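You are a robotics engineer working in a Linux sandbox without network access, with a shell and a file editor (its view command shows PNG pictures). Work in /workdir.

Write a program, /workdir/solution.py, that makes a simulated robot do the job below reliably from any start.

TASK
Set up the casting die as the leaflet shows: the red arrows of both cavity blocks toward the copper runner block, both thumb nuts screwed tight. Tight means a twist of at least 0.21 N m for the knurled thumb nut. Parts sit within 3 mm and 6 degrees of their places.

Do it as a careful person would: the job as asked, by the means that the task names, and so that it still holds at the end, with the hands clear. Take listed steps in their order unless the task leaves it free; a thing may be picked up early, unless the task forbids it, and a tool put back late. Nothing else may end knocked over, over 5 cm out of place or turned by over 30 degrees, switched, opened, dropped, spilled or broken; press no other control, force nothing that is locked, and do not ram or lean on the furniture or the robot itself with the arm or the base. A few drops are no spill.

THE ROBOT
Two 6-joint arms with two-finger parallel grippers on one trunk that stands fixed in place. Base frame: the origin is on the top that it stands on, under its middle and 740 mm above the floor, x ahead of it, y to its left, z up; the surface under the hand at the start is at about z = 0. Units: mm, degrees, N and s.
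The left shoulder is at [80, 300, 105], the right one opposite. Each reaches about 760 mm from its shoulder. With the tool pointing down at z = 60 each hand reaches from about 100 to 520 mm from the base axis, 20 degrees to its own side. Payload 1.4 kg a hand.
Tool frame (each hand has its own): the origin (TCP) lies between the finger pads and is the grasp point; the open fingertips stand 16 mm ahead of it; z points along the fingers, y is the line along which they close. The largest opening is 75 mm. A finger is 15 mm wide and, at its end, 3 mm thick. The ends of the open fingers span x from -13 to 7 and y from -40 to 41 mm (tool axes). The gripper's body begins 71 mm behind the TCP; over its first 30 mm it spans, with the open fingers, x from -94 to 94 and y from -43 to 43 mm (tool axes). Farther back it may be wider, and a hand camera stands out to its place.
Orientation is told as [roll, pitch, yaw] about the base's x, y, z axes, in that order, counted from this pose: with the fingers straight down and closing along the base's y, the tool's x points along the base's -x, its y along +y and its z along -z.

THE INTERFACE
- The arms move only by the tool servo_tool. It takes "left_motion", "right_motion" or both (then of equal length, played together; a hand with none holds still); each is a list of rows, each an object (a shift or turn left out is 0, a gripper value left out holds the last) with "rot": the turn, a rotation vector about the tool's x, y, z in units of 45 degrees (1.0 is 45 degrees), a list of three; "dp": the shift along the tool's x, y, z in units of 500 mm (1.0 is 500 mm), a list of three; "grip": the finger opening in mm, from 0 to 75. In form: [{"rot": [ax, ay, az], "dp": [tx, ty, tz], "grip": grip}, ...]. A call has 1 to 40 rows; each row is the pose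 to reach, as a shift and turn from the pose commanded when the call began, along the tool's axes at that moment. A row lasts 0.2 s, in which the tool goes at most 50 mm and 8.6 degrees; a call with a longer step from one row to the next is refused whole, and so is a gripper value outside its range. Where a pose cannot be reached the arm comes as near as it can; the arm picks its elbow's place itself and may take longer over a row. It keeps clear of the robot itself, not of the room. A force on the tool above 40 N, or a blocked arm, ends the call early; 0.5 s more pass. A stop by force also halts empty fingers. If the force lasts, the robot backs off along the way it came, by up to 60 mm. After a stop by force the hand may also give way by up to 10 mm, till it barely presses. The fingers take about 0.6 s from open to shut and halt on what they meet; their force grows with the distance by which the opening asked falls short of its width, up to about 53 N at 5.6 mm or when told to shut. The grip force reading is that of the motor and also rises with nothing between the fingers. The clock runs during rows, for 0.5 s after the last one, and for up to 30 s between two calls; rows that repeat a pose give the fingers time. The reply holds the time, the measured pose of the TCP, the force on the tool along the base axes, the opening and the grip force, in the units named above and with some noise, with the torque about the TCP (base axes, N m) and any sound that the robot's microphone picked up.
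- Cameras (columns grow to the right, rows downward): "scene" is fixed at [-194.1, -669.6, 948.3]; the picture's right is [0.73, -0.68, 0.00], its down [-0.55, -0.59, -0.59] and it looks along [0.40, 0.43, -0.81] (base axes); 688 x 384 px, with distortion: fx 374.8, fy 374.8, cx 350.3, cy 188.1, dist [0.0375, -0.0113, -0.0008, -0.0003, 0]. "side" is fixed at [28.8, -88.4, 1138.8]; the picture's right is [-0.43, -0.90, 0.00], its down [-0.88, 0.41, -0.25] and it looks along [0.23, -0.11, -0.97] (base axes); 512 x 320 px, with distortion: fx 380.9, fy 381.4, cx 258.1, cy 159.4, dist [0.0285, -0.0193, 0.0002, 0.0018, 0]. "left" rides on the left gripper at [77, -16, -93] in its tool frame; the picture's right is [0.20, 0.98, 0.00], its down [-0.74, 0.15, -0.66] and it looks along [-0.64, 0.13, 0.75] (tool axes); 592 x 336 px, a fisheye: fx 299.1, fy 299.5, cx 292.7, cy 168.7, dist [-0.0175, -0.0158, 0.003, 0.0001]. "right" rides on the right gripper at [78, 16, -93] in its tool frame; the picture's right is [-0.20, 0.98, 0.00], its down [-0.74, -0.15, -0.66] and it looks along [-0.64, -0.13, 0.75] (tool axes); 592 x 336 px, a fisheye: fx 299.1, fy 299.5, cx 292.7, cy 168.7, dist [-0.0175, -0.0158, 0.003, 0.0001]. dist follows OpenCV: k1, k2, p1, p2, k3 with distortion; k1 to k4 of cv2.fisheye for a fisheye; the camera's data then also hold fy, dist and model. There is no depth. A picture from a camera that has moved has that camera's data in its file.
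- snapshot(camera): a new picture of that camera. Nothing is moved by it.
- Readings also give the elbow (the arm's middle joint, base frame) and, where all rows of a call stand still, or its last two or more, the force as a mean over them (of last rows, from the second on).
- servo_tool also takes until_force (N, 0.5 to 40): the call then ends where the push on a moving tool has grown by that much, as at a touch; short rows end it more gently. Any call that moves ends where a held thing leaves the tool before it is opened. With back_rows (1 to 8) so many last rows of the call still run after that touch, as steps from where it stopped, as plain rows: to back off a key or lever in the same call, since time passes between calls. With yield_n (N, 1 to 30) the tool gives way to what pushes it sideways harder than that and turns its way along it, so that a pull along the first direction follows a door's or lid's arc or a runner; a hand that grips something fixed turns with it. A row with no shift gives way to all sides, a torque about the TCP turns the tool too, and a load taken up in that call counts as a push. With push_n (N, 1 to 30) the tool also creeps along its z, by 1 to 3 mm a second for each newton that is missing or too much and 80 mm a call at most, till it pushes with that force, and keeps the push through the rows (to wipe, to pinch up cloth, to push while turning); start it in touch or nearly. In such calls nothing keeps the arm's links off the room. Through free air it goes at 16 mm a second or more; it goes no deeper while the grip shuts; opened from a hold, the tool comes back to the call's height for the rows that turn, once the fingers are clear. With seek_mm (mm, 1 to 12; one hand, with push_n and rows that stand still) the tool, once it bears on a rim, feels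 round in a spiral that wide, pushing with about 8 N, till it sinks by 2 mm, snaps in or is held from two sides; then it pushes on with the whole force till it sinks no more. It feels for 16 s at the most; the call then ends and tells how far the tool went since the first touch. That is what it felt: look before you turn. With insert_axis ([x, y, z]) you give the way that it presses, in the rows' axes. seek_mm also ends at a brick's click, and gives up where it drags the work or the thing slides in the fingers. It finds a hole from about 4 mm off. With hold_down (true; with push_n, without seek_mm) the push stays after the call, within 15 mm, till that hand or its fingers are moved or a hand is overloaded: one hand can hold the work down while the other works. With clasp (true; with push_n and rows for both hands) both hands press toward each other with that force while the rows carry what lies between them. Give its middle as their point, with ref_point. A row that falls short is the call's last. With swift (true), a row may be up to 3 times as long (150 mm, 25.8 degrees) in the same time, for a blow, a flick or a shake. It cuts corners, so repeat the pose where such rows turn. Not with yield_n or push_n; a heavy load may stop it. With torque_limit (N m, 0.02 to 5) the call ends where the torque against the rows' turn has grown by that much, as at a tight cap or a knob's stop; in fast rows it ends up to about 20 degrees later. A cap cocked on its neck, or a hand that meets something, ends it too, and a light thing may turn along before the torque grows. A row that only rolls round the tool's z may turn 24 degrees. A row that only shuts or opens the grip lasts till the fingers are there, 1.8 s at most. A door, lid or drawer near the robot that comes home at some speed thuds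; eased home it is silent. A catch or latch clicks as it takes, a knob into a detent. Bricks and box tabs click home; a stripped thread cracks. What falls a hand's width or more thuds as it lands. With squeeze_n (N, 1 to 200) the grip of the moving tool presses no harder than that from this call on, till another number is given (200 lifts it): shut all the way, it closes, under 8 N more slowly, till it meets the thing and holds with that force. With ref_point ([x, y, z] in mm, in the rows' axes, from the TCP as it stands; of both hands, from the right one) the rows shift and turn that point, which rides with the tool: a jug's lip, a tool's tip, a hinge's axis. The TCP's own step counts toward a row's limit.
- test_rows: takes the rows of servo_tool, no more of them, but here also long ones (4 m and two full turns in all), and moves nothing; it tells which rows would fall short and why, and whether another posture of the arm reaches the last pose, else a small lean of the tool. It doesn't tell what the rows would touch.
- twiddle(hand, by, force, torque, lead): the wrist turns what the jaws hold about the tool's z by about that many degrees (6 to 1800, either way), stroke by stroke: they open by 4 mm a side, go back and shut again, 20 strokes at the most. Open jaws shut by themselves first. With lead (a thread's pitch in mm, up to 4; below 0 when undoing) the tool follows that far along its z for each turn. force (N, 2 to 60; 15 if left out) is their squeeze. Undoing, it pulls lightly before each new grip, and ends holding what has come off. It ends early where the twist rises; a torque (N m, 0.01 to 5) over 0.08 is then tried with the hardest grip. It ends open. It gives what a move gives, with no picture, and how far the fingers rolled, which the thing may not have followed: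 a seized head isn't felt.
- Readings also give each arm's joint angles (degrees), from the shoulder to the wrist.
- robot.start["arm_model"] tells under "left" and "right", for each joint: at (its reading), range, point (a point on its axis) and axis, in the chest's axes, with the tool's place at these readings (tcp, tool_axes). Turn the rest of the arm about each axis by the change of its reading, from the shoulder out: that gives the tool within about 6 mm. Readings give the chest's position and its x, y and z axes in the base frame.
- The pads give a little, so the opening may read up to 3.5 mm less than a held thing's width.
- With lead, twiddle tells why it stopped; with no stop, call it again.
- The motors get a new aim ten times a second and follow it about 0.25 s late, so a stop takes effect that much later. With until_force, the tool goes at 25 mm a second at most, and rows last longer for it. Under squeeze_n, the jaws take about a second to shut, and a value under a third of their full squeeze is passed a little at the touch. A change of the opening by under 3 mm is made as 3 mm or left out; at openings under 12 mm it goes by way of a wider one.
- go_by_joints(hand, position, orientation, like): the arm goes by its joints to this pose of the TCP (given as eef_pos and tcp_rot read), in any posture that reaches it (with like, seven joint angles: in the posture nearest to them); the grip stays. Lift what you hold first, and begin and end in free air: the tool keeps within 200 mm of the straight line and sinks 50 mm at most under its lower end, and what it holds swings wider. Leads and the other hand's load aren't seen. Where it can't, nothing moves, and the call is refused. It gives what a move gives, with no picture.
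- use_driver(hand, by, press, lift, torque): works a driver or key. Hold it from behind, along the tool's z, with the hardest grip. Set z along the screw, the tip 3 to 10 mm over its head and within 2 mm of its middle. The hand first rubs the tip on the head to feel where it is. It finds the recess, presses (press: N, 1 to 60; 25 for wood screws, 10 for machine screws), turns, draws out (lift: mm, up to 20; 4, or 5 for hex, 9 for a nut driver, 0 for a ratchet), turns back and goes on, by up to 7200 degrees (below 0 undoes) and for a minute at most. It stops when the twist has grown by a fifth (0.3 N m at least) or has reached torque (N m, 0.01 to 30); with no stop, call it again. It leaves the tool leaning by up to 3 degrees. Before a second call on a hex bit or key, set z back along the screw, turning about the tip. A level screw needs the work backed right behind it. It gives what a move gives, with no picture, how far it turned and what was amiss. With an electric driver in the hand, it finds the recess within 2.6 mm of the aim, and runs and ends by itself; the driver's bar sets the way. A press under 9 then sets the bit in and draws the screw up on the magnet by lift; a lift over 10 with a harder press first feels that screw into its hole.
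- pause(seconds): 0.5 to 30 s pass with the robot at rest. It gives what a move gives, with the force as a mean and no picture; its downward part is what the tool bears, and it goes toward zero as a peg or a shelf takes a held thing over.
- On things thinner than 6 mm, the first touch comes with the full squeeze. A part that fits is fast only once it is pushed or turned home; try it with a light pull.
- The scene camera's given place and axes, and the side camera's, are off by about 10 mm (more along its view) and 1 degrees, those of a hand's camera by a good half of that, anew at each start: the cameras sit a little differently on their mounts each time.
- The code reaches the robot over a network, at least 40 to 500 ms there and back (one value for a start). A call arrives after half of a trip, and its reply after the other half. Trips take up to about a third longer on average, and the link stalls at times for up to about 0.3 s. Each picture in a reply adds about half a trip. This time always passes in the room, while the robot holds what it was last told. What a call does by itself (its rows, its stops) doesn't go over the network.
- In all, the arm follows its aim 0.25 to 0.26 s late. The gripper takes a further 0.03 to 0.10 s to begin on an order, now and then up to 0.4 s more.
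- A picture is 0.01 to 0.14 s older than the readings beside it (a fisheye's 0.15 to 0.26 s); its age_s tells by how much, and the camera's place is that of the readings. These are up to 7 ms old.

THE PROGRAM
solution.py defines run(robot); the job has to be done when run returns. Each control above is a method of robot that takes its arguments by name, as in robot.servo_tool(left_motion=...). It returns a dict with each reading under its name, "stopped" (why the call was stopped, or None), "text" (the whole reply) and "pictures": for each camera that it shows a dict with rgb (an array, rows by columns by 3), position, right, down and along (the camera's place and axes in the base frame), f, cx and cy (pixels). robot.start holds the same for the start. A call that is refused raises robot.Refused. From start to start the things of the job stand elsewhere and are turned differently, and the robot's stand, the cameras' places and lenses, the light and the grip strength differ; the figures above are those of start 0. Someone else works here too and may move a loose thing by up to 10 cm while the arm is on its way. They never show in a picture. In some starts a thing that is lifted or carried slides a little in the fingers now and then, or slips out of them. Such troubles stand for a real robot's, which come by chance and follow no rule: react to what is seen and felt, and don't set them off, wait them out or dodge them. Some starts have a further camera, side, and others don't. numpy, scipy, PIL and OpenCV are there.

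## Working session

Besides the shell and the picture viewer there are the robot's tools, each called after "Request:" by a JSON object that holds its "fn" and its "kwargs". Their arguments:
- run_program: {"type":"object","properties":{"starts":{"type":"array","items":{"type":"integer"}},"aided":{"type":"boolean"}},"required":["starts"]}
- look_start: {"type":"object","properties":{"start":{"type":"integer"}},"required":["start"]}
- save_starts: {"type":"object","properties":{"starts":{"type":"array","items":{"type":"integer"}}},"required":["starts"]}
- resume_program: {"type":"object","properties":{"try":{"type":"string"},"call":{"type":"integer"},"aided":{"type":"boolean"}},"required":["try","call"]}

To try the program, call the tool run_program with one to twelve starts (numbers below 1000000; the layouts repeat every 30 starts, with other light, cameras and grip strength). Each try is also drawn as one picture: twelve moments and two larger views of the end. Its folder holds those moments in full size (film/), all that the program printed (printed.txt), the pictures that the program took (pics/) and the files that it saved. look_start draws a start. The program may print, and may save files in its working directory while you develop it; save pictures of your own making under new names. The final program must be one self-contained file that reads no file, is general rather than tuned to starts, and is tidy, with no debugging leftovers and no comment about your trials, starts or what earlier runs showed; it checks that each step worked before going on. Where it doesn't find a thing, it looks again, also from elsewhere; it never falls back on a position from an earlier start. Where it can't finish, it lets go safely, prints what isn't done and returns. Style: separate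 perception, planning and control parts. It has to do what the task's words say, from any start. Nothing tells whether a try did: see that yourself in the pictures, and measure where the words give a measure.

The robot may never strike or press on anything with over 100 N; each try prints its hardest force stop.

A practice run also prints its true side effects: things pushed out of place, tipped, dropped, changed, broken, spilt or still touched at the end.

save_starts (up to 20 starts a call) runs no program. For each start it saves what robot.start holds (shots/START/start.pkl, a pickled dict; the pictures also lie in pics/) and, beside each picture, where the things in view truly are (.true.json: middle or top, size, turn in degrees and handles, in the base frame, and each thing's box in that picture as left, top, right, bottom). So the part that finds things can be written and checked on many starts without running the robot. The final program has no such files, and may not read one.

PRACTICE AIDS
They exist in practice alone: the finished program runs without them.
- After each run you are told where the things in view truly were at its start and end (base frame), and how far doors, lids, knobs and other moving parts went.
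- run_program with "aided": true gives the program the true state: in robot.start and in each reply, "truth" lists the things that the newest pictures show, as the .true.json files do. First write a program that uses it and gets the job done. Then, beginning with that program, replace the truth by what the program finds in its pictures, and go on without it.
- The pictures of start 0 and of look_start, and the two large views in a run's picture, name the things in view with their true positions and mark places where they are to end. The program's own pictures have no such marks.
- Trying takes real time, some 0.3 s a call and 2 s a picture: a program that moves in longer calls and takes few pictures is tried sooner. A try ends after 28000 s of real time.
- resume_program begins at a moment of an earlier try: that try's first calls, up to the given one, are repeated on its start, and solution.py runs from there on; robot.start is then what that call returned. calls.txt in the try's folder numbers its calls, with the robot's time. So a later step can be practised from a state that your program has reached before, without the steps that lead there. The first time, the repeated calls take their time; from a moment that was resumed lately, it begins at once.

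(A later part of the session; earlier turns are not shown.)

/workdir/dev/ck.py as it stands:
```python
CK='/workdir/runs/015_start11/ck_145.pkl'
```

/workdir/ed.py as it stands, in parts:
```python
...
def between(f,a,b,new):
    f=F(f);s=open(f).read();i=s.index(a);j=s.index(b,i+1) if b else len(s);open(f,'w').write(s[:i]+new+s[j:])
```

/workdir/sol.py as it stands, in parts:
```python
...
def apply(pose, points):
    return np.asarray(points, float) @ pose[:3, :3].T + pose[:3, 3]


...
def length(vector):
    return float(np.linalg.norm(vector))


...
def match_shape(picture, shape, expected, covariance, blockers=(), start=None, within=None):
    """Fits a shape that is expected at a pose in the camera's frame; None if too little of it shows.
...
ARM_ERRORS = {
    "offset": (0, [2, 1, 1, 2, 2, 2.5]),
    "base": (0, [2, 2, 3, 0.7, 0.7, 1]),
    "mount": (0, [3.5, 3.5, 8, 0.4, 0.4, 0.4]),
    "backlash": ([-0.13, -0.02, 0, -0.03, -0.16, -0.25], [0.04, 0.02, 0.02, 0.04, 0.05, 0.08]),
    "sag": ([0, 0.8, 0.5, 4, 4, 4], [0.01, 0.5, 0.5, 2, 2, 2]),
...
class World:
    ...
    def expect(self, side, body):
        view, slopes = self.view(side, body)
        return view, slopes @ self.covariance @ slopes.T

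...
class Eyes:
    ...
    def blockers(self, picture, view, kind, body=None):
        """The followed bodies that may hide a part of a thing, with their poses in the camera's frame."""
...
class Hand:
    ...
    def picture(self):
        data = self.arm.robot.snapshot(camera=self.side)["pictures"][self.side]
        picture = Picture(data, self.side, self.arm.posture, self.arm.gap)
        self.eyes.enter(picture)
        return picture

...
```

```bash
cd /workdir && cat src/50_* src/52_*
```

```text
# ======================================================================================
# Planning: free space
# ======================================================================================

ROOMY = 25.0
LINK_RADIUS = 42.0
HIGH_POSTURE = np.array([0.0, -5, 85, 80, 90, 0])


def distance_between(shape, pose, other, other_pose):
    relative = inverse(other_pose) @ pose
    return min(other.nearest(apply(relative, shape.probes), ROOMY), shape.nearest(apply(inverse(relative), other.probes), ROOMY))


class Space:
    """What stands in one arm's way at the moment."""

    def __init__(self, world, bench, side, moved=()):
        """`moved` gives other poses for some bodies; None takes one away."""
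        self.world, self.bench, self.side, self.chain = world, bench, side, world.chains[side]
        poses = {body: world.pose(body) for body in world.bodies if body.parent != side} | dict(moved)
        self.things = [(body, body.kind.shape, pose) for body, pose in poses.items() if pose is not None]
        other = SIDES[side == "left"]
        self.things.append((None, hand_shape(OPEN), world.pose(other)))
        self.other_spine = world.chains[other].spine(world.postures[other][0])
        self.middles = np.array([apply(pose, np.mean(shape.bounds, axis=0)) for _, shape, pose in self.things])
        self.radii = np.array([length(np.ptp(shape.bounds, axis=0)) / 2 for _, shape, _ in self.things])

    def room_of(self, shape, pose, spare=None):
        """How far a shape is from everything but the bench's top and the body `spare`."""
        points = apply(pose, shape.probes)
        room = min(self.world.trunk.nearest(points, ROOMY), self.bench.room(points),
                   cdist(points[::3], self.other_spine).min() - LINK_RADIUS)
        for index in np.flatnonzero(cdist(self.middles, points[::3]).min(axis=1) < self.radii + ROOMY):
            body, other, other_pose = self.things[index]
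            if body is None or body is not spare:
                room = min(room, distance_between(shape, pose, other, other_pose))
        return room

    def room(self, joints, gap, load=None, spare=None):
        """The room round the arm, its hand and its load (a shape and its pose in the hand), and the room below them."""
        tool = self.world.true_forward(self.side, joints)[0]
        spine, hand = self.chain.spine(joints), hand_shape(2 * round(gap / 2))
        flanks = (spine[2:, None] + LINK_RADIUS * np.array([[1, 0, 0], [0, 1, 0], [0, -1, 0], [0, 0, -1]])).reshape(-1, 3)
        room = min(self.bench.room(flanks), cdist(spine, self.other_spine).min() - 2 * LINK_RADIUS,
                   np.hypot(*spine[:, :2].T).min() - 50 - LINK_RADIUS + 15)
        below = np.inf
        for shape, pose in [(hand, tool)] + ([(load[0], tool @ load[1])] if load else []):
            room = min(room, self.room_of(shape, pose, spare),
                       shape.nearest(apply(inverse(pose), spine[:7]), 2 * LINK_RADIUS) - LINK_RADIUS + 12)
            below = min(below, apply(pose, shape.corners)[:, 2].min())
        return room, below

    def room_along(self, corners, gap, load, enough):
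        """The least room on the straight ways between postures; near both ends less is needed."""
        path = np.vstack([corners[:1]] + [self.chain.steps(a, b, 22) for a, b in zip(corners, corners[1:])])
        places = np.array([self.chain.pose(joints)[:3, 3] for joints in path])
        turned = np.minimum(np.abs(path - path[0]).max(axis=1), np.abs(path - path[-1]).max(axis=1))
        away = np.maximum(cdist(places, places[[0, -1]]).min(axis=1), turned)
        least = ROOMY
        for index in np.random.default_rng(0).permutation(np.arange(1, len(path) - 1)):
            least = min(least, min(self.room(path[index], gap, load)) + max(0, 16 - away[index] / 3))
            if least < enough:
                break
        return least

    def route(self, start, end, gap, load=None):
        """Postures that lead from one to another in free air, the lowest way first; None if there is none."""
        def raised(joints, share):
            return joints + (HIGH_POSTURE - joints) * share * np.array([0, 1, 1, 1, 1, 0])

        def detours():
            yield []
            for shares in sorted(itertools.product((0.12, 0.3, 0.6, 1.0), repeat=2), key=sum):
                yield [raised(start, shares[0]), raised(end, shares[1])]
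            random = np.random.default_rng(0)
            for _ in range(150):
                middle = raised(start + (end - start) * random.random(), 1) + random.normal(size=6) * (15, 20, 15, 10, 0, 60)
                yield [raised(start, random.random()), np.clip(middle, *(self.chain.limits + (6, -6)).T), raised(end, random.random())]

        best = (3.0, None)
        for detour in detours():
            room = self.room_along([start, *detour, end], gap, load, best[0])
            if room > best[0]:
                best = (room, [*detour, end])
            if best[0] > 18 or (best[0] > 12 and len(detour) > 2):
                break
        return best[1]
# ======================================================================================
# Planning: grasps and moves
# ======================================================================================

PITCHES = (0, -10, 10, -20, 20, -30, 30, -37, 37)
STEEP_PITCHES = (-45, 45, -53, 53, -60, 60)


@dataclass
class Move:
    """A body's way to a goal in one grip."""
    body: Body
    side: str
    grasp: np.ndarray            # the tool's pose in the body's frame
    goal: np.ndarray
    spin: np.ndarray             # the turn at the goal that makes no difference to the body's looks
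    opening: float
    seat: Seat
    cost: float

    @property
    def width(self):
        return width_across(self.body.kind, self.grasp)


def width_across(kind, grasp):
    return float(np.abs(grasp[:2, 1]) @ kind.size[:2]) if not kind.round else kind.size[0]


def grasp_of(kind, closing, pitch):
    return shift(z=kind.grip_height) @ tool_attitude(closing, pitch) @ shift(z=kind.bite - FINGERTIP)


def lift_for(body):
    return 42.0 if body.kind is PILLAR else 32.0


class Planner:
    """Chooses the arm and the grasp for each part, and free places where a part can change hands."""

    def __init__(self, world, bench):
        self.world, self.bench = world, bench

    def effort(self, space, body, tools, gap):
        """What it costs to bring the hand through these poses, the first one at the body; inf if it can't be done."""
        joints, cost = None, 0.0
        postures = []
        for tool in tools:
            joints = self.world.solve(space.side, tool, joints, margin=4.5)
            if joints is None:
                return np.inf
            postures.append(joints)
        for joints in (postures[0], postures[-1]):
            room, below = space.room(joints, gap, spare=body)
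            if room < 1.5 or below < 1.5:
                return np.inf
            cost = max(cost, 12 / room + max(0, 12 - space.chain.slack(joints)) / 6)
        return cost + space.chain.radius(tools[0][:3, 3]) / 200 + abs(postures[0][5]) / 200 + abs(tools[0][2, 1]) * 30

    def best_turn(self, space, body, pose, grasp, ways, gap):
        """Of the grasps that look alike, the cheapest for a body at this pose, with its cost."""
        grasps = [spin @ grasp for spin in body.kind.equivalents(np.eye(4))]
        grasps = [grasp for grasp in grasps if abs((pose @ grasp)[2, 1]) < 0.2 and (pose @ grasp)[2, 2] < -0.45]
        costs = [self.effort(space, body, [way @ grasp for way in (pose, *ways)], gap) for grasp in grasps]
        return min(zip(costs, grasps), key=lambda pair: pair[0], default=(np.inf, None))

    def direct(self, body, pose, goal, seat=None, sides=SIDES, pitches=None):
        """The best move that takes a body from a pose to a goal in one grip, or None."""
        kind, best = body.kind, None
        if pitches is None:
            pitches = (0,) if seat and kind is NUT else PITCHES + (STEEP_PITCHES if tilt_of(pose) > 20 else ())
        if seat:
            ways_in = [goal @ shift(*point) for point in seat.lane[::-1]]
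        else:
            ways_in = [shift(z=lift_for(body)) @ goal]
        for side in sorted(sides, key=lambda side: self.world.chains[side].radius(pose[:3, 3])):
            space = Space(self.world, self.bench, side, {body: None})
            for spare, pitch, closing in itertools.product((20, 11), pitches, kind.closings):
                cost = abs(pitch) / 12 + (spare < 20)
                if best and best.cost < cost + 3:
                    continue
                grasp = grasp_of(kind, closing, pitch)
                width = width_across(kind, grasp)
                opening = min(width + spare, OPEN)
                taking, take = self.best_turn(space, body, pose, grasp, [shift(z=lift_for(body)) @ pose], opening)
                if cost + taking + 1.5 < (best.cost if best else np.inf):
                    leaving, leave = self.best_turn(space, body, goal, grasp, ways_in, width + 10)
                    if cost + taking + leaving < (best.cost if best else np.inf):
                        best = Move(body, side, take, goal, leave @ inverse(take), opening, seat, cost + taking + leaving)
        return best

    def free_places(self, body, toward):
        """Places on the bare bench with room round them, those near a point first."""
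        reach = length(body.kind.size[:2]) / 2
        places = self.bench.bare(reach + 15)
        others = np.vstack([apply(self.world.pose(other), other.kind.shape.probes)
                            for other in self.world.bodies if other is not body] + [self.world.trunk.probes])
        places = places[places[:, 0] > 60]
        room = cdist(places[:, :2], others[:, :2]).min(axis=1) - reach
        places, room = places[room > 18], room[room > 18]
        chosen = []
        for index in np.argsort(np.linalg.norm(places[:, :2] - toward[:2], axis=1) - 4 * np.minimum(room, 45)):
            if all(length(places[index] - other) > 45 for other in chosen):
                chosen.append(places[index])
                yield places[index]

    def relay(self, body, goal, seat):
        """A move to a free place from which the body can be taken to its seat, or None."""
        kind, pose = body.kind, self.world.pose(body)
        toward = np.array([230.0, (pose[1, 3] + 2 * goal[1, 3]) / 3])
        for place in itertools.islice(self.free_places(body, toward), 14):
            moves = []
            for yaw in [0] if kind.round else np.arange(0, kind.period, 45):
                stop = flat(*place[:2], yaw)
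                first = self.direct(body, pose, stop)
                second = first and self.direct(body, stop, goal, seat, pitches=None if kind is NUT else PITCHES[:3])
                if second:
                    moves.append((first.cost + second.cost, first))
            if moves:
                return min(moves, key=lambda pair: pair[0])[1]
        return None

    def next_move(self, bodies, seats):
        """The next move toward filling one of these seats with one of these bodies, or None."""
        die = self.world.pose(self.world.of_kind(BOLSTER)[0])
        pairs = sorted(itertools.product(bodies, seats),
                       key=lambda pair: length((self.world.pose(pair[0]) - die @ pair[1].pose)[:3, 3]))
        for body, seat in pairs:
            move = self.direct(body, self.world.pose(body), die @ seat.pose, seat)
            if move:
                return move
        for body, seat in pairs:
            move = self.relay(body, die @ seat.pose, seat)
            if move:
                return move
        return None
```

```bash
cd /workdir && cat src/60_* src/62_* src/64_* src/70_*
```

```text
# ======================================================================================
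# Control: one arm
# ======================================================================================

DITHER = np.array([0.55, 1.25, -1.05, 0.7, 0.9, 0.85])
DROOP = np.array([0.0, 0.22, 0.15, 0, 0, 0])
STIFFNESS = np.array([80, 80, 80, 10, 10, 10]) * RAD    # N m a degree
DOWN = np.array([0.0, 0.0, -1.0])


class Arm:
    """Plays joint paths through servo_tool and keeps track of what was commanded.

    `aim` is the last command and `goal` the readings that it was meant to bring about. They differ
    by how far the joints give way to the load's `weight`, to a `push`, and by their `droop`.
    """

    def __init__(self, robot, side):
        self.robot, self.side = robot, side
        self.outward = 1 if side == "left" else -1
        self.chain = Chain(robot.start, side)
        self.read(robot.start)
        self.aim, self.goal, self.droop = self.joints.copy(), self.joints.copy(), DROOP.copy()
        self.push = np.zeros(3)
        self.bear(0.0)

    def read(self, reply):
        """Takes in a reply. The joint angles and the tool's pose are rounded, so both are used."""
        joints = np.array(reply[f"{self.side}_joint angles"])[MOVING_JOINTS]
        self.reading = shift(*reply[f"{self.side}_eef_pos"])
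        self.reading[:3, :3] = Rotation.from_euler("xyz", reply[f"{self.side}_tcp_rot"], degrees=True).as_matrix()
        self.reading = self.reading @ TOOL_DOWN
        pose, twists = self.chain.forward(joints)
        weights = np.array([0.5, 0.5, 0.5, 1, 1, 1])
        design = np.vstack([adjoint(inverse(pose)) @ twists * weights[:, None], np.eye(6)])
        misfit = np.concatenate([to_twist(inverse(pose) @ self.reading) * weights, np.zeros(6)])
        self.joints = joints + np.linalg.lstsq(design, misfit, rcond=None)[0]
        self.gap = reply[f"{self.side}_finger_gap"]
        self.force = np.array(reply[f"{self.side}_contact_force"])
        self.reply = reply

    @property
    def posture(self):
        """The joint angles, and how far each trails its command."""
        return self.joints.copy(), self.goal - self.joints

    def bear(self, weight, point=(0, 0, 0)):
        """Tells about what the load weighs, and where its foot is in the tool's frame."""
        self.weight, self.weight_doubt, self.point = weight, (0.3 * weight) ** 2, point

    def give(self, joints, force):
        """How far the joints give way to a force on the load."""
        pose, twists = self.chain.forward(joints)
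        moments = twists[:3] / RAD + np.cross(twists[3:].T, apply(pose, self.point)).T
        return force @ moments / 1000 / STIFFNESS

    def command_for(self, joints, push):
        return joints - self.droop + self.give(joints, push - self.weight * DOWN)

    def learn(self):
        """Puts what the arm lacks after coming to rest in free air down to its load and its droop."""
        lack, pattern = self.joints - self.goal, self.give(self.joints, DOWN)
        gain = pattern / (0.25 * FRICTION_LAG) ** 2
        self.weight_doubt /= 1 + self.weight_doubt * gain @ pattern
        more = self.weight_doubt * gain @ lack
        self.weight += more
        self.droop += 0.2 * (lack - more * pattern)

    def jump(self, joints):
        """Goes by go_by_joints, after which the commanded pose is known again."""
        target = self.chain.pose(joints)
        angles = Rotation.from_matrix((target @ TOOL_DOWN)[:3, :3]).as_euler("xyz", degrees=True)
        self.read(self.robot.go_by_joints(hand=self.side, position=target[:3, 3].tolist(), orientation=angles.tolist(),
                                          like=np.insert(joints, 2, 0.0).tolist()))
        self.aim, self.goal = np.array(joints), np.array(joints)

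    def rows(self, path, grip=None):
        start = inverse(self.chain.pose(self.aim))
        twists = [to_twist(start @ self.chain.pose(joints)) for joints in path]
        extra = {} if grip is None else {"grip": float(np.clip(grip, 0, OPEN))}
        return [{"dp": (twist[:3] / 500).tolist(), "rot": (twist[3:] / 45).tolist(), **extra} for twist in twists]

    def play(self, path, grip=None, **options):
        """Commands these postures, one a row; returns whether all of them were played."""
        for first in range(0, len(path), 40):
            piece = path[first:first + 40]
            self.read(self.robot.servo_tool(**{f"{self.side}_motion": self.rows(piece, grip)}, **options))
            if self.reply["stopped"]:
                self.aim, self.goal = self.joints.copy(), self.joints.copy()
                return False
            self.aim = np.array(piece[-1])
        return True

    def travel(self, corners, grip=None):
        """Goes briskly by these postures; each joint is led by as much as its friction holds it back."""
        path, self.push = [], np.zeros(3)
        for corner in corners:
            lead = np.clip((corner - self.goal) / 0.5, -1, 1) * FRICTION_LAG * 0.9
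            path += [self.command_for(joints, self.push) + lead for joints in self.chain.steps(self.goal, corner, 30)]
            self.goal = np.array(corner)
        return self.play(path + path[-1:] * 4, grip)

    def creep(self, corners, stride=2.5, shake=1.7, fading=12, push=(0, 0, 0), stay=0, grip=None, **options):
        """Goes slowly by these postures while a small tremor, which fades at the end, undoes the friction.

        Meanwhile the push changes to `push`; then the tremor goes on for `stay` rows.
        """
        path = []
        for corner in corners:
            path += list(self.chain.steps(self.goal, corner, stride))
            self.goal = np.array(corner)
        path += [self.goal] * max(int(length(self.push - push) / 1.5) + 1 - len(path), 0)
        path = [self.command_for(*row) for row in zip(path, np.linspace(self.push, push, len(path) + 1)[1:])]
        sizes = np.concatenate([np.full(len(path) + stay, shake), np.linspace(shake, 0.6, fading), [0] * (1 + 2 * (0 < fading < 8))])
        path += path[-1:] * (len(sizes) - len(path))
        self.push = np.array(push, float)
        return self.play(path + np.outer(sizes * (-1) ** np.arange(len(sizes)), DITHER), grip, **options)

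    def grip(self, opening):
        return self.play([self.aim] * 2, opening)
# ======================================================================================
# Control: one hand
# ======================================================================================

NUDGED = np.array([1.5, 1.5, 0.05, 0.05, 0.05, 1.5])
IN_HAND = np.array([1.2, 0.3, 1.2, 0.7, 2.5, 0.7])
SLIPPED = np.array([4.0, 0.4, 4.0, 1.5, 10.0, 1.5])
IN_SEAT = np.array([0.3, 0.3, 0.2, 0.3, 0.3, 0.5])


class Trouble(Exception):
    """A step did not go as planned."""


class Hand:
    """An arm with its camera: it looks, takes parts and puts them down."""

    def __init__(self, arm, world, eyes, bench):
        self.arm, self.side, self.world, self.eyes, self.bench = arm, arm.side, world, eyes, bench
        self.load = None

    def sync(self):
        self.world.set_posture(self.side, *self.arm.posture)

    def picture(self):
        data = self.arm.robot.snapshot(camera=self.side)["pictures"][self.side]
        picture = Picture(data, self.side, self.arm.posture, self.arm.gap)
        self.eyes.enter(picture)
        return picture

    def look(self, *bodies):
        """Takes a picture and follows these bodies in it, and those round them; returns the good matches."""
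        self.last = self.picture()
        eye = self.world.camera(self.side)[0][:3, 3]
        others = [body for body in self.world.bodies
                  if body not in bodies and length(self.world.pose(body)[:3, 3] - eye) < 260 + body.kind.size[0] / 2]
        return self.eyes.follow(self.last, [*others, *bodies])

    def posture_for(self, tool, near=True):
        joints = self.world.solve(self.side, tool, self.arm.goal if near else None, margin=1.0)
        if joints is None:
            raise Trouble(f"the {self.side} arm can't reach a pose")
        return joints

    def holding(self, pose):
        """The tool's pose at which the load is at this pose."""
        return pose @ inverse(self.world.pose(self.load)) @ self.world.pose(self.side)

    def check(self, finished):
        self.sync()
        if not finished:
            raise Trouble(f"the {self.side} arm was stopped: {self.arm.reply['stopped']}")

    def fly(self, joints, opening=None):
        """Goes to a posture by a free way."""
        load = self.load and (self.load.kind.shape, inverse(self.holding(np.eye(4))))
        gap = max(self.arm.gap, opening or 0)
        corners = Space(self.world, self.bench, self.side).route(self.arm.goal, joints, gap, load)
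        if corners is None:
            raise Trouble(f"there is no free way for the {self.side} arm")
        self.check(self.arm.travel(corners, opening))

    def ease(self, *tools, **manner):
        """Goes slowly through these poses of the tool, in straight lines."""
        corners, start = [], self.world.true_forward(self.side, self.arm.goal)[0]
        for tool in tools:
            twist = to_twist(inverse(start) @ tool)
            count = 1 + int(length(twist[:3]) / 20)
            corners += [self.posture_for(start @ from_twist(twist * (k + 1) / count)) for k in range(count)]
            start = tool
        self.check(self.arm.creep(corners, **manner))

    def settle(self, *tools, stride=3.0):
        """Like `ease`, for a pose in free air; what the arm then lacks tells how much it droops."""
        self.ease(*tools, stride=stride, shake=1.9, fading=18)
        self.arm.learn()

    def take(self, move):
        """Grips the move's body and lifts it."""
        world, body = self.world, move.body

        def above(height):
            return shift(z=height) @ world.pose(body) @ move.grasp

        self.fly(self.posture_for(above(lift_for(body)), near=False), move.opening)
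        world.shake(body, NUDGED)
        if body not in self.look(body):
            raise Trouble(f"the {body.kind.name} isn't where it was")
        self.settle(above(body.kind.size[2] - body.kind.grip_height + body.kind.bite + 9), stride=4)
        if body not in self.look(body):
            raise Trouble(f"the {body.kind.name} isn't where it was")
        for _ in range(3):
            self.settle(above(0))
            self.look(body)
            miss = to_twist(inverse(above(0)) @ world.pose(self.side))
            if np.all(np.abs(miss[:3]) < (1.2, 2.0, 1.5)):
                break
        self.check(self.arm.grip(0))
        if not -4.5 < self.arm.gap - move.width < 2:
            raise Trouble(f"the fingers closed to {self.arm.gap} mm on the {body.kind.name}")
        lifted = above(lift_for(body))
        tool = world.pose(self.side)
        world.put(body, tool @ from_twist(-miss * (1, 0, 1, 0, 1, 0)) @ inverse(move.grasp), self.side, IN_HAND, tool)
        self.load = body
        self.arm.bear(body.kind.weight, inverse(move.grasp)[:3, 3])
        self.ease(lifted, stride=3, fading=2)

    def see_load(self, *others):
        """Looks where the load is in the hand; it may have slid."""
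        if self.load not in self.look(self.load, *others):
            self.world.put(self.load, self.world.pose(self.load), self.side, SLIPPED, self.world.pose(self.side))
            if not self.eyes.follow(self.last, [self.load]):
                raise Trouble(f"the {self.load.kind.name} isn't seen in the hand")

    def release(self, parent, pose, deviation):
        """Takes all strain off the load, lets go of it where it stands and draws back."""
        body, self.load = self.load, None
        self.arm.bear(0.0)
        self.arm.goal = self.arm.joints.copy()
        self.check(self.arm.creep([], shake=1.4, fading=5))
        self.check(self.arm.grip(self.arm.gap + 10))
        self.world.put(body, pose, parent, deviation)

    def put_down(self, move):
        """Sets the load on the bench."""
        body, goal = self.load, move.goal @ move.spin
        self.fly(self.posture_for(self.holding(shift(z=lift_for(body)) @ goal), near=False))
        self.see_load()
        self.ease(self.holding(goal), push=2 * DOWN, fading=0, stay=2)
        x, y, _ = self.world.pose(body)[:3, 3]
        self.release(None, flat(x, y, yaw_of(self.world.pose(body))), ON_BENCH * (0.3, 0.3, 1, 1, 1, 0.5))
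        self.ease(shift(z=lift_for(body)) @ self.world.pose(self.side), stride=4, fading=2)
        self.look(body)
# ======================================================================================
# Control: fitting a part into the die
# ======================================================================================


class Fitting:
    """Brings the part that a hand holds into its seat."""

    def __init__(self, hand, move):
        self.hand, self.world, self.body, self.seat, self.spin = hand, hand.world, move.body, move.seat, move.spin
        self.die = self.world.of_kind(BOLSTER)[0]

    @property
    def frame(self):
        return self.world.pose(self.die) @ self.seat.pose

    def tool_for(self, pose):
        return self.hand.holding(self.frame @ pose @ self.spin)

    def offset(self):
        """The twist by which the part is off its seat."""
        return to_twist(inverse(self.frame) @ self.world.pose(self.body) @ inverse(self.spin))

    def hover_for(self, stages):
        first = stages[0]
        x = self.seat.lane[-1][0] or first.place[0]
        return Stage((x, first.place[1], self.seat.lane[-1][2]), first.lean).pose

    def ways(self):
        """The variants of the seat's stages that the arm can play, the roomiest first."""
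        hand, rated = self.hand, []
        space = Space(self.world, hand.bench, hand.side)
        for variant in self.seat.variants:
            for share in (1.0, 0.6, 0.0):
                stages = [replace(stage, lean=share * np.array(stage.lean)).mapped(variant) for stage in self.seat.stages]
                postures = [self.world.solve(hand.side, self.tool_for(pose), hand.arm.goal, margin=3.5)
                            for pose in (self.hover_for(stages), stages[0].pose)]
                if all(joints is not None for joints in postures):
                    room = min(*space.room(postures[1], hand.arm.gap), 8)
                    if room > 1 or not share:
                        rated.append((30 * share + room + min(hand.arm.chain.slack(postures[0]), 15) / 3, stages))
                        break
        return [stages for _, stages in sorted(rated, key=lambda pair: -pair[0])[:4]]

    def approach(self):
        hand = self.hand
        hand.fly(hand.posture_for(self.tool_for(shift(*self.seat.lane[0])), near=False))
        hand.see_load(self.die)
        hand.settle(*(self.tool_for(shift(*point)) for point in self.seat.lane[:-1]), stride=4)

    def attempt(self, stages):
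        """One try at the fit; returns whether the part went in."""
        hand, hover = self.hand, self.hover_for(stages)
        hand.ease(self.tool_for(shift(*self.seat.lane[-1])), stride=3, fading=0)
        for _ in range(3):
            hand.settle(self.tool_for(hover))
            hand.see_load(self.die)
            if np.all(np.abs(self.offset() - to_twist(hover))[:3] < (1.2, 1.2, 2.5)):
                break
        for stage in stages:
            hand.ease(self.tool_for(stage.pose), push=self.frame[:3, :3] @ stage.push, stay=stage.stay, stride=2,
                      fading=2 * (stage is stages[-1]))
            if self.offset()[2] > stage.place[2] + 9:
                return False
        hand.see_load(self.die)
        return self.offset()[2] < stages[-1].place[2] + 1.8 + (self.seat.kind is NUT) * 2 and length(self.offset()[:2]) < 2.5

    def insert(self):
        self.approach()
        for stages in itertools.islice(itertools.cycle(self.ways()), 6):
            if self.attempt(stages):
                return
        raise Trouble(f"the {self.body.kind.name} doesn't go in")

    def leave(self):
        """Lets go, draws back and looks whether the part sits in its place."""
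        hand, out = self.hand, self.tool_for(shift(z=self.seat.lane[0][2]))
        hand.release(self.die, self.frame @ self.spin, IN_SEAT)
        hand.ease(out, stride=4, fading=2)
        return self.body in hand.look(self.body)
# ======================================================================================
# The job
# ======================================================================================

# Poses to look from, the inner ones first: bearing (outward), radius, height, roll (outward), pitch.
VIEWS = [(-10, 220, 150, 0, 0), (-30, 330, 190, 0, -15), (-30, 200, 145, -60, 0), (-70, 200, 145, -40, 0),
         (0, 200, 145, -110, 0), (0, 200, 145, -60, 0), (0, 200, 145, 110, 0), (15, 200, 145, 60, 0),
         (35, 330, 190, 0, -15), (60, 290, 145, -110, 0), (90, 290, 145, -110, 0), (60, 330, 190, 0, -15),
         (75, 200, 145, 60, 0)]
PARKED = (0, 170, 150, 0, 0)


class Job:
    def __init__(self, robot):
        arms = {side: Arm(robot, side) for side in SIDES}
        first = robot.start["pictures"]
        mounts = {side: inverse(arm.reading) @ from_axes(first[side]["position"], [first[side][axis] for axis in ("right", "down", "along")])
                  for side, arm in arms.items()}
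        self.world = World({side: arm.chain for side, arm in arms.items()}, mounts)
        self.eyes, self.bench = Eyes(self.world), Bench()
        self.hands = {side: Hand(arm, self.world, self.eyes, self.bench) for side, arm in arms.items()}
        self.steps = leaflet()
        for side, arm in arms.items():
            picture = Picture(first[side], side, (arm.joints, np.zeros(6)), arm.gap)
            self.world.absorb(side, self.world.fingers[side], self.eyes.find_fingers(picture))

    @property
    def planner(self):
        return Planner(self.world, self.bench)

    def view_posture(self, hand, view):
        bearing, radius, height, roll, pitch = view
        arm = hand.arm
        return arm.chain.solve(arm.chain.polar(bearing * arm.outward, radius, height, roll * arm.outward, pitch))

    def park(self, hand):
        hand.fly(self.view_posture(hand, PARKED))

    def survey(self):
        """Looks over the whole bench with both hands, keeping to where the bench has been seen to reach."""
        pictures = []
        for hand in self.hands.values():
            hand.arm.jump(self.view_posture(hand, PARKED))
            hand.sync()
        for hand in self.hands.values():
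            for view in VIEWS:
                joints = self.view_posture(hand, view)
                if Space(self.world, self.bench, hand.side).room_along([hand.arm.goal, joints, joints], OPEN, None, 15) > 15:
                    hand.check(hand.arm.travel([joints]))
                    pictures.append(hand.picture())
                    self.bench.take(pictures[-1], self.world)
            self.park(hand)
        self.eyes.take_landmarks(pictures)
        self.eyes.take_loose(pictures, LOOSE)
        self.eyes.take_pillars(pictures)
        self.bench.forget()
        for picture in pictures:
            self.eyes.enter(picture)
            self.eyes.follow(picture, self.world.bodies)
            self.bench.take(picture, self.world)
        self.bench.find_clutter(self.world)
        for hand in self.hands.values():
            hand.sync()
```

```bash
cd /workdir && cat build.py res.sh ed.py; ls dev; cat dev/x4.py dev/x4r.py dev/rec.py dev/dbg.py; cat t24.py t26.py dev/replay.py
```

```text
import glob,sys
def build(out,extra=(),skip=()):
    parts=[open(f).read().strip('\n') for f in sorted(glob.glob('/workdir/src/*.py')) if not any(s in f for s in skip)]
    parts+=[open(f).read() for f in extra]
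    open(out,'w').write('\n\n\n'.join(parts)+'\n')
if __name__=='__main__':
    build('/workdir/sol.py')
    if len(sys.argv)>1: build('/workdir/solution.py',[a for a in sys.argv[1:] if a!='final'])
#!/bin/bash
# res.sh run ck [devfile]
echo "CK='$(ls -d /workdir/runs/$1*)/ck_$2.pkl'" > /workdir/dev/ck.py
cd /workdir && python3 build.py dev/ck.py ${3:-dev/x4r.py} dev/rec.py dev/dbg.py
import os;os.chdir('/workdir')
import glob
def F(k): return glob.glob(f'src/{k}*')[0] if not os.path.exists(k) else k
def sub(f,a,b):
    f=F(f);s=open(f).read();assert a in s,(f,a);open(f,'w').write(s.replace(a,b))
def between(f,a,b,new):
    f=F(f);s=open(f).read();i=s.index(a);j=s.index(b,i+1) if b else len(s);open(f,'w').write(s[:i]+new+s[j:])
ck.py
dbg.py
rec.py
replay.py
survey.py
util.py
x1.py
x2.py
x3.py
x4.py
x4r.py
def flow(job):
    W=job.world
    for seats in job.steps:
        while any(not s.body for s in seats):
            save(job,str(_n()))
            m=job.planner.next_move([b for b in W.of_kind(seats[0].kind) if not b.fitted],[s for s in seats if not s.body])
            h=job.hands[m.side];o=job.hands[SIDES[m.side=='left']]
            if np.abs(o.arm.goal-job.view_posture(o,PARKED)).max()>1: job.park(o)
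            h.take(m)
            if not m.seat: h.put_down(m);continue
            f=Fitting(h,m);f.insert()
            if m.body.kind is NUT: print('nut',save((job,m),'nut'));return
            ok=f.leave();print(m.body.kind.name,ok,end='; ');m.seat.body=m.body;m.body.fitted=True
def run(robot):
    job=Job(robot);job.survey();flow(job)
def flow(job):
    W=job.world
    for seats in job.steps:
        while any(not s.body for s in seats):
            save(job,str(_n()))
            m=job.planner.next_move([b for b in W.of_kind(seats[0].kind) if not b.fitted],[s for s in seats if not s.body])
            h=job.hands[m.side];o=job.hands[SIDES[m.side=='left']]
            if np.abs(o.arm.goal-job.view_posture(o,PARKED)).max()>1: job.park(o)
            h.take(m)
            if not m.seat: h.put_down(m);continue
            f=Fitting(h,m);f.insert()
            if m.body.kind is NUT: print('nut',save((job,m),'nut'));return
            ok=f.leave();print(m.body.kind.name,ok,end='; ');m.seat.body=m.body;m.body.fitted=True
def run(robot):
    flow(restore(CK))
import pickle as _pk, time as _tm, traceback as _tb, zlib as _zl, io as _io
np.set_printoptions(precision=2,suppress=True,linewidth=200)
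class _Rec:
    def __init__(s,robot):
        s._r=robot;s.start=robot.start;s.Refused=robot.Refused;s.log=[];s.base=0
    def __getattr__(s,name):
        f=getattr(s._r,name)
        def g(**kw):
            try: o=f(**kw)
            except s.Refused as e:
                s.log.append((name,kw,str(e)));raise
            c=dict(o);c['pictures']={k:{a:(b if a!='rgb' else cv2.imencode('.png',b)[1]) for a,b in p.items()} for k,p in o.get('pictures',{}).items()}
            s.log.append((name,kw,c));return o
        return g
_R=[None]
class _P(_pk.Pickler):
    def persistent_id(s,o):
        if isinstance(o,_Rec): return ('robot',0)
        if isinstance(o,Picture): return ('none',0)
        if isinstance(o,Kind): return ('g',[k for k,v in globals().items() if v is o and k.isupper()][0])
        if isinstance(o,type) and globals().get(o.__name__) is o and o.__module__==Kind.__module__: return ('g',o.__name__)
class _U(_pk.Unpickler):
    def persistent_load(s,p): return _R[0] if p[0]=='robot' else None if p[0]=='none' else globals()[p[1]]
def save(obj,name):
    n=_R[0].base+len(_R[0].log) if _R[0] else 0
    with open(f'ck_{name}.pkl','wb') as f: _P(f).dump((n,obj))
    return n
def restore(path):
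    d=open(path,'rb').read();n,obj=_U(_io.BytesIO(d if d[0]==128 else _zl.decompress(d))).load()
    if _R[0]: _R[0].base=n
    return obj
def draw(hand,name,bodies,scale=2):
    p=hand.last;im=cv2.resize(p.rgb[...,::-1].astype(np.uint8),None,fx=scale,fy=scale,interpolation=cv2.INTER_CUBIC)
    for b in bodies:
        v=hand.world.view(hand.side,b)[0]
        if v[2,3]<10: continue
        for u in Edges(p,b.kind.shape,v,hand.eyes.blockers(p,v,b.kind,b)).pixels: cv2.circle(im,tuple(np.round(((u+.5)*scale-.5)*16).astype(int).tolist()),14,(0,255,0),-1,cv2.LINE_AA,4)
    cv2.imwrite(f'my_{name}.png',im)
_run=globals().get('run')
def run(robot):
    r=_R[0]=_Rec(robot);t=_tm.process_time()
    try: _run(r)
    except Exception: _tb.print_exc()
    finally:
        _pk.dump((robot.start,r.log),open('log.pkl','wb'));print('cpu',round(_tm.process_time()-t),'calls',r.base+len(r.log))
def _wrap(cls,name,after):
    f=getattr(cls,name)
    def g(s,*a,**k):
        r=f(s,*a,**k);after(s,r,*a,**k);return r
    setattr(cls,name,g)
def _n(): return _R[0].base+len(_R[0].log)
def _fl(x): return '['+' '.join(f'{v:.1f}' for v in x)+']'
_cur=[None]
def _look(s,r,*b):
    if b: draw(s,str(_n()),b)
    L(' ',_n(),'look',len(r),' '.join(f'{r[k].support:.2f}/{r[k].seen:.2f}' for k in b if k in r),'MISS' if b and b[0] not in r else '',_fl(_cur[0].offset()) if _cur[0] else '',f'gap {s.arm.gap} w {s.arm.weight:.1f}')
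_hl=Hand.look
def _pre(s,*b):
    f=io.BytesIO();_P(f).dump((0,(s.world,s.side,s.arm.posture,s.arm.gap,b)));open(f'ck_look{_n()+1}.pkl','wb').write(_zl.compress(f.getvalue(),1))
    return _hl(s,*b)
import io
Hand.look=_pre
_wrap(Hand,'look',_look)
def _ease(s,r,*a,**k):
    if _cur[0] and 'push' in k: L('   ',_n(),'stage',_fl(_cur[0].offset()),_fl(s.arm.force))
_wrap(Hand,'ease',_ease)
def _init(s,r,*a): _cur[0]=s
_wrap(Fitting,'__init__',_init)
_take=Hand.take
def _t(s,m):
    _cur[0]=None;L(_n(),'TAKE',m.body.kind.name,m.side,'pitch',round(180-tilt_of(m.grasp)),'cost',round(m.cost,1),'seat' if m.seat else 'relay',_fl(s.world.pose(m.body)[:3,3]));_take(s,m)
Hand.take=_t
_wrap(Fitting,'attempt',lambda s,r,st:L('  attempt',r,_fl(st[0].lean)))
def L(*a):
    with open('trace.txt','a') as f: print(*a,file=f)
from dev.replay import *
ims=[]
for arg in sys.argv[1:]:
    run,n=arg.split(':')[:2];W,E,p,bodies=shot(run,int(n));b=bodies[0];m=E.match(p,b);v,c=W.expect(p.side,b);bl=E.blockers(p,v,b.kind,b)
    print(arg,b.kind.name,m and (round(m.support,2),round(m.seen,2),m.count,to_twist(inverse(v)@m.view),W.make_room_for(p.side,b,m)),np.sqrt(np.diag(c)))
    im=show(p,[(b.kind.shape,v,(0,0,255),bl)]+([(b.kind.shape,m.view,(0,255,0),bl)] if m else []),scale=1 if ':f' in arg else 5,crop=':f' not in arg)
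    if ':r' in arg: im=show(p,[(b.kind.shape,v,(0,0,255),bl)],scale=5) if 0 else im
    s=min(1,520/max(im.shape[:2]));ims.append(cv2.resize(im,None,fx=s,fy=s,interpolation=cv2.INTER_AREA))
H=max(len(x) for x in ims);ims=[np.pad(x,((0,H-len(x)),(0,520-x.shape[1]),(0,0))) for x in ims]
montage(ims,'v/f.png',min(3,len(ims)),1)
from dev.replay import *
for arg in sys.argv[1:]:
    run,n=arg.split(':')[:2];W,E,p,bodies=shot(run,int(n));print(arg,'lag',p.posture[1])
    for b in W.bodies:
        if b.parent in SIDES: continue
        v,c=W.expect(p.side,b);mid=apply(v,b.kind.middle)
        if mid[2]<.3*length(mid) or length(mid)>330: continue
        m=match_shape(p,b.kind.shape,v,c+doubt_about(b.kind,W.pose(b),np.array([3,3,2,.3,.3,1])),E.blockers(p,v,b.kind,b))
        if m: print('  ',b.kind.name[:8],round(m.support,2),round(m.seen,2),m.count,W.pose(b)[:3,:3]@to_twist(inverse(v)@m.view)[:3])
import sys,os,glob,pickle,cv2,numpy as np
sys.path.insert(0,'/workdir')
from tools_montage import montage
G={'__name__':'solx'}
import types;M=types.ModuleType('solx');sys.modules['solx']=M;G=M.__dict__
exec(compile(open('/workdir/sol.py').read()+'\n'+open('/workdir/dev/rec.py').read(),'sol','exec'),G)
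from solx import *
class End(BaseException): pass
class Fake:
    class Refused(Exception): pass
    def __init__(s,run):
        s.dir=glob.glob(f'/workdir/runs/{run}*')[0];s.start,s.log=pickle.load(open(s.dir+'/log.pkl','rb'));s.i=0;s.stop=10**9
        s.first=int(open(s.dir+'/printed.txt').read().split('calls ')[-1].split()[0])-len(s.log)
    def __getattr__(s,name):
        def g(**kw):
            if s.i>=min(s.stop-s.first,len(s.log)): raise End()
            n,k,o=s.log[s.i];s.i+=1;assert n==name,(s.i,n,name)
            o=dict(o);o['pictures']={k:{**p,'rgb':cv2.imdecode(p['rgb'],1)} for k,p in o['pictures'].items()};return o
        return g
def at(run,ck):
    r=Fake(run);G['_R'][0]=r;job=G['restore'](f'{r.dir}/ck_{ck}.pkl');r.i=r.base-r.first;return r,job
def shots(run):
    """(world state before the look, picture, bodies) saved by dbg"""
    d=glob.glob(f'/workdir/runs/{run}*')[0];return sorted(glob.glob(d+'/ck_look*.pkl'),key=lambda f:int(f.split('look')[-1][:-4]))
def shot(run,n):
    r=Fake(run);G['_R'][0]=r;W,side,posture,gap,bodies=G['restore'](f'{r.dir}/ck_look{n}.pkl')
    p=r.log[n-1-r.first][2]['pictures'][side];p=Picture({**p,'rgb':cv2.imdecode(p['rgb'],1)},side,posture,gap);E=Eyes(W);E.enter(p)
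    return W,E,p,bodies
def show(p,items,scale=4,crop=True,pad=25):
    im=cv2.resize(p.rgb[...,::-1].astype(np.uint8),None,fx=scale,fy=scale,interpolation=cv2.INTER_CUBIC);U=[]
    for shape,view,col,*bl in items:
        px=Edges(p,shape,view,bl[0] if bl else ()).pixels;U.append(px)
        for u in px: cv2.circle(im,tuple(np.round(((u+.5)*scale-.5)*16).astype(int).tolist()),16,col,-1,cv2.LINE_AA,4)
    if crop and len(U[0]):
        lo=((U[0].min(0)-pad).clip(0)*scale).astype(int);hi=((U[0].max(0)+pad)*scale).astype(int);im=im[lo[1]:hi[1],lo[0]:hi[0]]
    return im
def rectify(p,view,z,xr,yr,s=10):
    g=np.stack(np.meshgrid(np.arange(-xr,xr,1/s)+.5/s,np.arange(yr,-yr,-1/s)-.5/s,[z]),-1)[:,:,0]
    im=p.sample(p.rgb,p.project(apply(view,g)),cv2.INTER_CUBIC).clip(0,255).astype(np.uint8)[...,::-1].copy()
    for x in range(-xr//5*5,xr,5):
        for y in range(-yr//5*5,yr,5): cv2.circle(im,(int((x+xr)*s),int((yr-y)*s)),1+(x%10==0 and y%10==0)+(x==0 or y==0),(0,255,0),-1)
    return im
```

```bash
cd /workdir && python3 build.py && tail -8 runs/016*/trace.txt && python3 t24.py 016:220 016:222 016:222:f && python3 t26.py 016:222
```

```text
    212 stage [1.3 -1.2 0.8 0.2 -0.1 -0.0] [-1.5 1.4 -1.5]
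    213 stage [0.1 0.2 0.2 0.2 0.2 0.2] [0.3 -0.6 3.4]
  214 look 9 0.66/0.55 0.69/0.50  [0.4 -0.1 0.5 0.0 0.1 -0.1] gap 36.7 w 0.9
  attempt True [4.0 -10.0]
  218 look 8 0.62/0.83  [0.3 -0.1 -0.0 0.0 0.0 -0.0] gap 46.5 w 0.0
218 TAKE cover block left pitch 0 cost 5.7 seat [286.8 312.1 0.0]
  220 look 3 0.72/1.00   gap 69.5 w 0.0
  222 look 2  MISS  gap 69.5 w 0.0
016:220 cover block (np.float64(0.72), 1.0, 184, array([-0.15, -0.27,  0.01,  0.01,  0.04,  0.11]), True) [1.57 1.56 0.22 0.14 0.14 1.51]
016:222 cover block (np.float64(0.37), 1.0, 184, array([-0.05,  0.29, -0.04,  0.02,  0.03, -0.02]), True) [0.44 0.2  0.19 0.12 0.13 0.21]
016:222:f cover block (np.float64(0.37), 1.0, 184, array([-0.05,  0.29, -0.04,  0.02,  0.03, -0.02]), True) [0.44 0.2  0.19 0.12 0.13 0.21]
016:222 lag [-0.04  0.37 -0.15 -0.1   0.03 -0.  ]
   cover bl 0.73 1.0 184 [-0.32  1.16  0.12]
   thumb nu 0.68 1.0 77 [-0.75  1.28  0.42]
```

View /workdir/v/f.png

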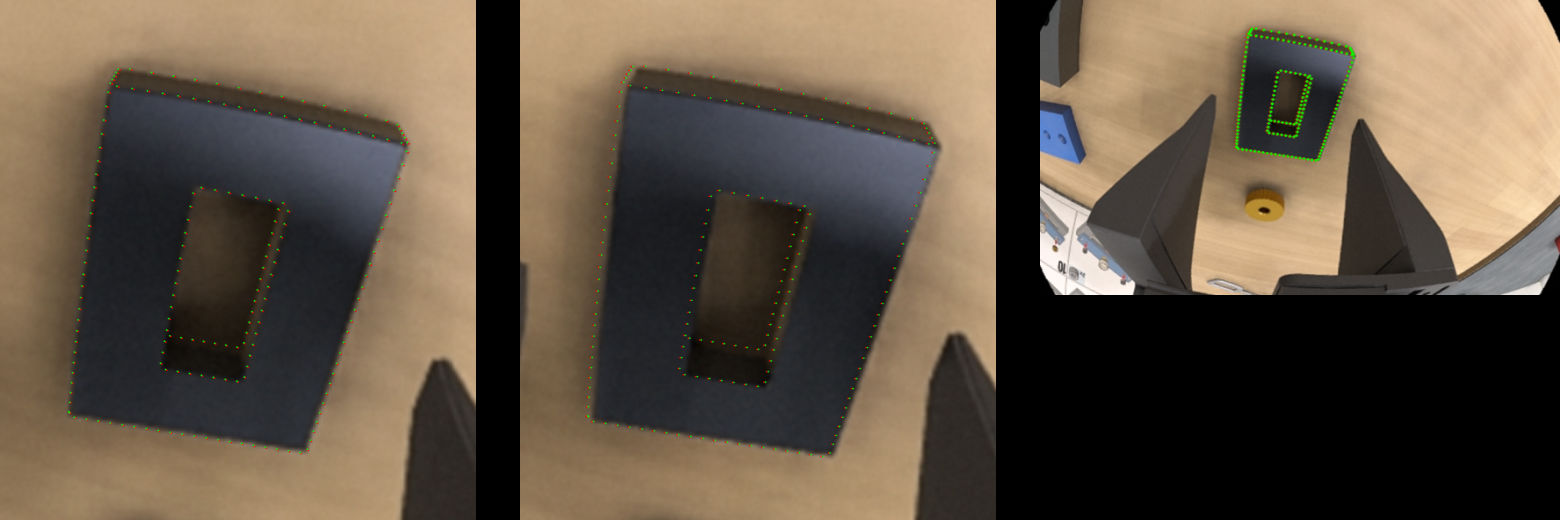

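```bash
cd /workdir && python3 - <<'E'
from ed import *
between('34','    def expect(self','    def expect_at','''    def expect(self, side, body, play=0.0):
        """A body's pose in a camera's frame and its covariance, with so many times the usual play added."""
        view, slopes = self.view(side, body)
        loose = slopes[:, self.errors[side]["play"]] * ARM_ERRORS["play"][1] * play
        return view, slopes @ self.covariance @ slopes.T + loose @ loose.T

''')
between('38','    def match(self','    def follow','''    def match(self, picture, body):
        """Matches a body where it is expected, and farther round if that fits badly."""
        best = None
        for play in (0, 6):
            view, covariance = self.world.expect(picture.side, body, play)
            middle = apply(view, body.kind.middle)
            if middle[2] < 0.3 * length(middle) or length(middle) > 520:
                return None
            match = match_shape(picture, body.kind.shape, view, covariance, self.blockers(picture, view, body.kind, body))
            if match and (best is None or match.support > best.support + 0.05):
                best = match
            if best is None or best.support > 0.66 or body.parent == picture.side:
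                break
        return best

''')
E
python3 build.py && python3 t24.py 016:222 && ./res.sh 016 218
```

```text
016:222 cover block (np.float64(0.72), 1.0, 184, array([-0.08,  1.23,  0.1 ,  0.22,  0.06,  0.08]), True) [0.44 0.2  0.19 0.12 0.13 0.21]
```

Request:
{"fn": "resume_program", "kwargs": {"try": "016_start11", "call": 218}}

```text
start 11: the program ran to its end; ended at 612 s after 25 calls; force stops 0; side effects: none; picture: runs/017_start11/film.png
truly, at the start (base frame, mm): copper runner block middle [394.0, 216.0, 19.0], turned -165.0 degrees; cavity block middle [513.0, 321.0, 10.0], turned 63.0 degrees; slot core middle [213.0, 81.0, 10.0], turned 76.0 degrees; cover block middle [298.0, 317.0, 6.0], turned -167.0 degrees; thick washer middle [199.0, 268.0, 6.0], turned -87.0 degrees; cavity block middle [142.0, -114.0, 10.0], turned 67.0 degrees; slot core middle [410.0, -153.0, 10.0], turned 27.0 degrees; cover block middle [134.0, 30.0, 6.0], turned -8.0 degrees; thick washer middle [467.0, -192.0, 6.0], turned 60.0 degrees; guide pillar middle [257.0, -279.0, 35.0], turned -104.0 degrees; guide pillar middle [306.0, -291.0, 35.0], turned -104.0 degrees; clamp plate middle [415.0, 38.0, 6.0], turned -79.0 degrees; sprue bush middle [444.0, -438.0, 12.0], turned -47.0 degrees; pouring cone middle [176.0, -270.0, 18.0], turned 146.0 degrees; knurled thumb nut middle [386.0, 336.0, 7.0], turned 93.0 degrees; knurled thumb nut middle [295.0, -451.0, 7.0], turned -10.0 degrees
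truly, at the end (base frame, mm): copper runner block middle [285.0, 40.0, 29.0], turned -90.0 degrees; cavity block middle [285.0, 89.0, 26.0], turned -90.0 degrees; slot core middle [284.0, -9.0, 38.0], turned 90.0 degrees; cover block middle [284.0, 90.0, 42.0], turned 90.0 degrees; thick washer middle [199.0, 268.0, 6.0], turned -87.0 degrees; cavity block middle [285.0, -9.0, 26.0], turned 90.0 degrees; slot core middle [284.0, 89.0, 38.0], turned 90.0 degrees; cover block middle [134.0, 30.0, 6.0], turned -8.0 degrees; thick washer middle [467.0, -192.0, 6.0], turned 60.0 degrees; guide pillar middle [257.0, -279.0, 35.0], turned -104.0 degrees; guide pillar middle [306.0, -291.0, 35.0], turned -104.0 degrees; clamp plate middle [415.0, 38.0, 6.0], turned -79.0 degrees; sprue bush middle [444.0, -438.0, 12.0], turned -47.0 degrees; pouring cone middle [176.0, -270.0, 18.0], turned 146.0 degrees; knurled thumb nut middle [386.0, 336.0, 7.0], turned 93.0 degrees; knurled thumb nut middle [295.0, -451.0, 7.0], turned -10.0 degrees
cover block True; Traceback (most recent call last):
  File "solution.py", line 2032, in run
    try: _run(r)
         ~~~~^^^
  File "solution.py", line 1987, in run
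    flow(restore(CK))
    ~~~~^^^^^^^^^^^^^
  File "solution.py", line 1979, in flow
    h=job.hands[m.side];o=job.hands[SIDES[m.side=='left']]
                ^^^^^^
AttributeError: 'NoneType' object has no attribute 'side'
cpu 16 calls 243
```

```bash
cd /workdir && cat runs/017*/trace.txt; cat t20.py; ls runs/017*; ls shots | tr '\n' ' '
```

```text
218 TAKE cover block left pitch 0 cost 5.7 seat [286.8 312.1 0.0]
  220 look 3 0.69/1.00   gap 69.5 w 0.0
  222 look 3 0.70/1.00   gap 69.5 w 0.0
  224 look 3 0.66/1.00   gap 69.5 w 0.0
  228 look 7 0.67/0.83 0.61/0.27  [7.0 2.5 33.3 -0.1 0.3 1.0] gap 49.6 w 2.6
  232 look 8 0.63/0.81 0.61/0.35  [1.9 0.2 21.8 0.0 -3.7 -0.2] gap 49.6 w 3.0
  234 look 8 0.63/0.81 0.67/0.35  [0.9 -0.1 22.3 0.1 -3.6 -0.0] gap 49.6 w 2.9
  236 look 8 0.64/0.80 0.61/0.35  [0.3 -0.3 22.4 0.1 -3.7 -0.1] gap 49.6 w 2.9
    237 stage [-0.2 -0.9 8.2 -0.0 -3.4 0.0] [-1.5 0.8 -2.4]
    238 stage [-0.1 -1.1 -0.1 -0.2 -0.3 0.1] [0.2 -0.1 0.9]
  239 look 8 0.76/0.68 0.71/0.29  [0.1 -0.8 0.2 -0.2 -0.3 0.1] gap 49.6 w 2.9
  attempt True [-3.5 0.0]
  243 look 8 0.75/0.87  [0.1 -0.9 0.0 0.1 -0.1 -0.1] gap 59.7 w 0.0
from t15 import *
def fake(s):
    st=pickle.load(open(f'shots/{s}/start.pkl','rb'));arms,W=setup(st)
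    T={}
    for f in sorted(glob.glob(f'shots/{s}/pics/*true.json')):
        for t in json.load(open(f))['things']: T[(t['name'],tuple(t['centre']))]=t
    for t in T.values():
        k=NAME[t['name']];pose=shift(*t['centre'])@turn(z=t['yaw'])@turn(y=t['tilt'] if t['tilt']>10 else 0)@shift(*-k.middle)
        if k is BOLSTER: pose[2,3]=0
        if k is STAND: pose[2,3]=0
        W.add(k,pose)
    if not W.of_kind(BOLSTER): W.add(BOLSTER,flat(*pickle.load(open('v/bol.pkl','rb'))[s],-90))
    if not W.of_kind(STAND) and len(W.of_kind(PILLAR))==2:
        a,b=sorted((W.pose(x)[:3,3] for x in W.of_kind(PILLAR)),key=lambda p:p[0]);d=(b-a)/length(b-a)
        W.add(STAND,flat(*(a+85*d)[:2],np.arctan2(d[1],d[0])/RAD))
    bo=W.pose(W.of_kind(BOLSTER)[0])[:3,3]
    B=Bench();d=B.cells-bo;B.wood=(abs(d[...,1])<700)&(d[...,0]<435)&(d[...,0]>-395);B.other=~B.wood
    leaf=(abs(d[...,1])<200)&(d[...,0]>225);B.wood&=~leaf;B.other|=leaf;B.top=B.wood;B.find_clutter(W);B.ahead=bo[0]+435;B.left=bo[1]+700;B.right=bo[1]-700
    for a in arms.values(): W.set_posture(a.side,a.chain.solve(a.chain.polar(0,170,150)),np.zeros(6))
    return arms,W,B
if __name__=='__main__':
  for s in map(int,sys.argv[1:]):
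    arms,W,B=fake(s);P=Planner(W,B);out=[];t=time.time()
    for seats in leaflet():
        for i in range(6):
            free=[x for x in seats if not x.body];bodies=[b for b in W.of_kind(seats[0].kind) if not b.fitted]
            if not free or not bodies: break
            m=P.next_move(bodies,free)
            if not m: out.append('FAIL '+seats[0].kind.name);break
            sp=Space(W,B,m.side,{m.body:None});pose=W.pose(m.body)
            q0=W.solve(m.side,shift(z=lift_for(m.body))@pose@m.grasp)
            q1=W.solve(m.side,(m.goal@shift(*m.seat.lane[0]) if m.seat else shift(z=lift_for(m.body))@m.goal)@m.spin@m.grasp)
            r=sp.route(q0,q1,m.width,(m.body.kind.shape,inverse(m.grasp)))
            pitch=180-tilt_of(m.grasp)
            if r is None or len(r)>3 or not m.seat or pitch>15 or m.cost>11: out.append(f"{m.body.kind.name.split()[-2][:3]}{m.body.kind.name.split()[-1][:3]}:{m.side[0]}p{pitch:.0f}c{m.cost:.0f}"+('' if m.seat else 'R')+('NOROUTE' if r is None else 'D' if len(r)>3 else ''))
            W.put(m.body,m.goal)
            if m.seat: m.seat.body=m.body;m.body.fitted=True
    print(s,len(W.bodies),round(time.time()-t),' '.join(out),flush=True)
calls.txt
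ck_218.pkl
ck_243.pkl
ck_look220.pkl
ck_look222.pkl
ck_look224.pkl
ck_look228.pkl
ck_look232.pkl
ck_look234.pkl
ck_look236.pkl
ck_look239.pkl
ck_look243.pkl
film
film.png
log.pkl
my_220.png
my_222.png
my_224.png
my_228.png
my_232.png
my_234.png
my_236.png
my_239.png
my_243.png
pics
printed.txt
solution.py
trace.txt
0 1 10 11 12 13 14 15 16 17 18 19 2 20 21 22 23 24 25 26 27 28 29 3 4 5 6 7 8 9 
```

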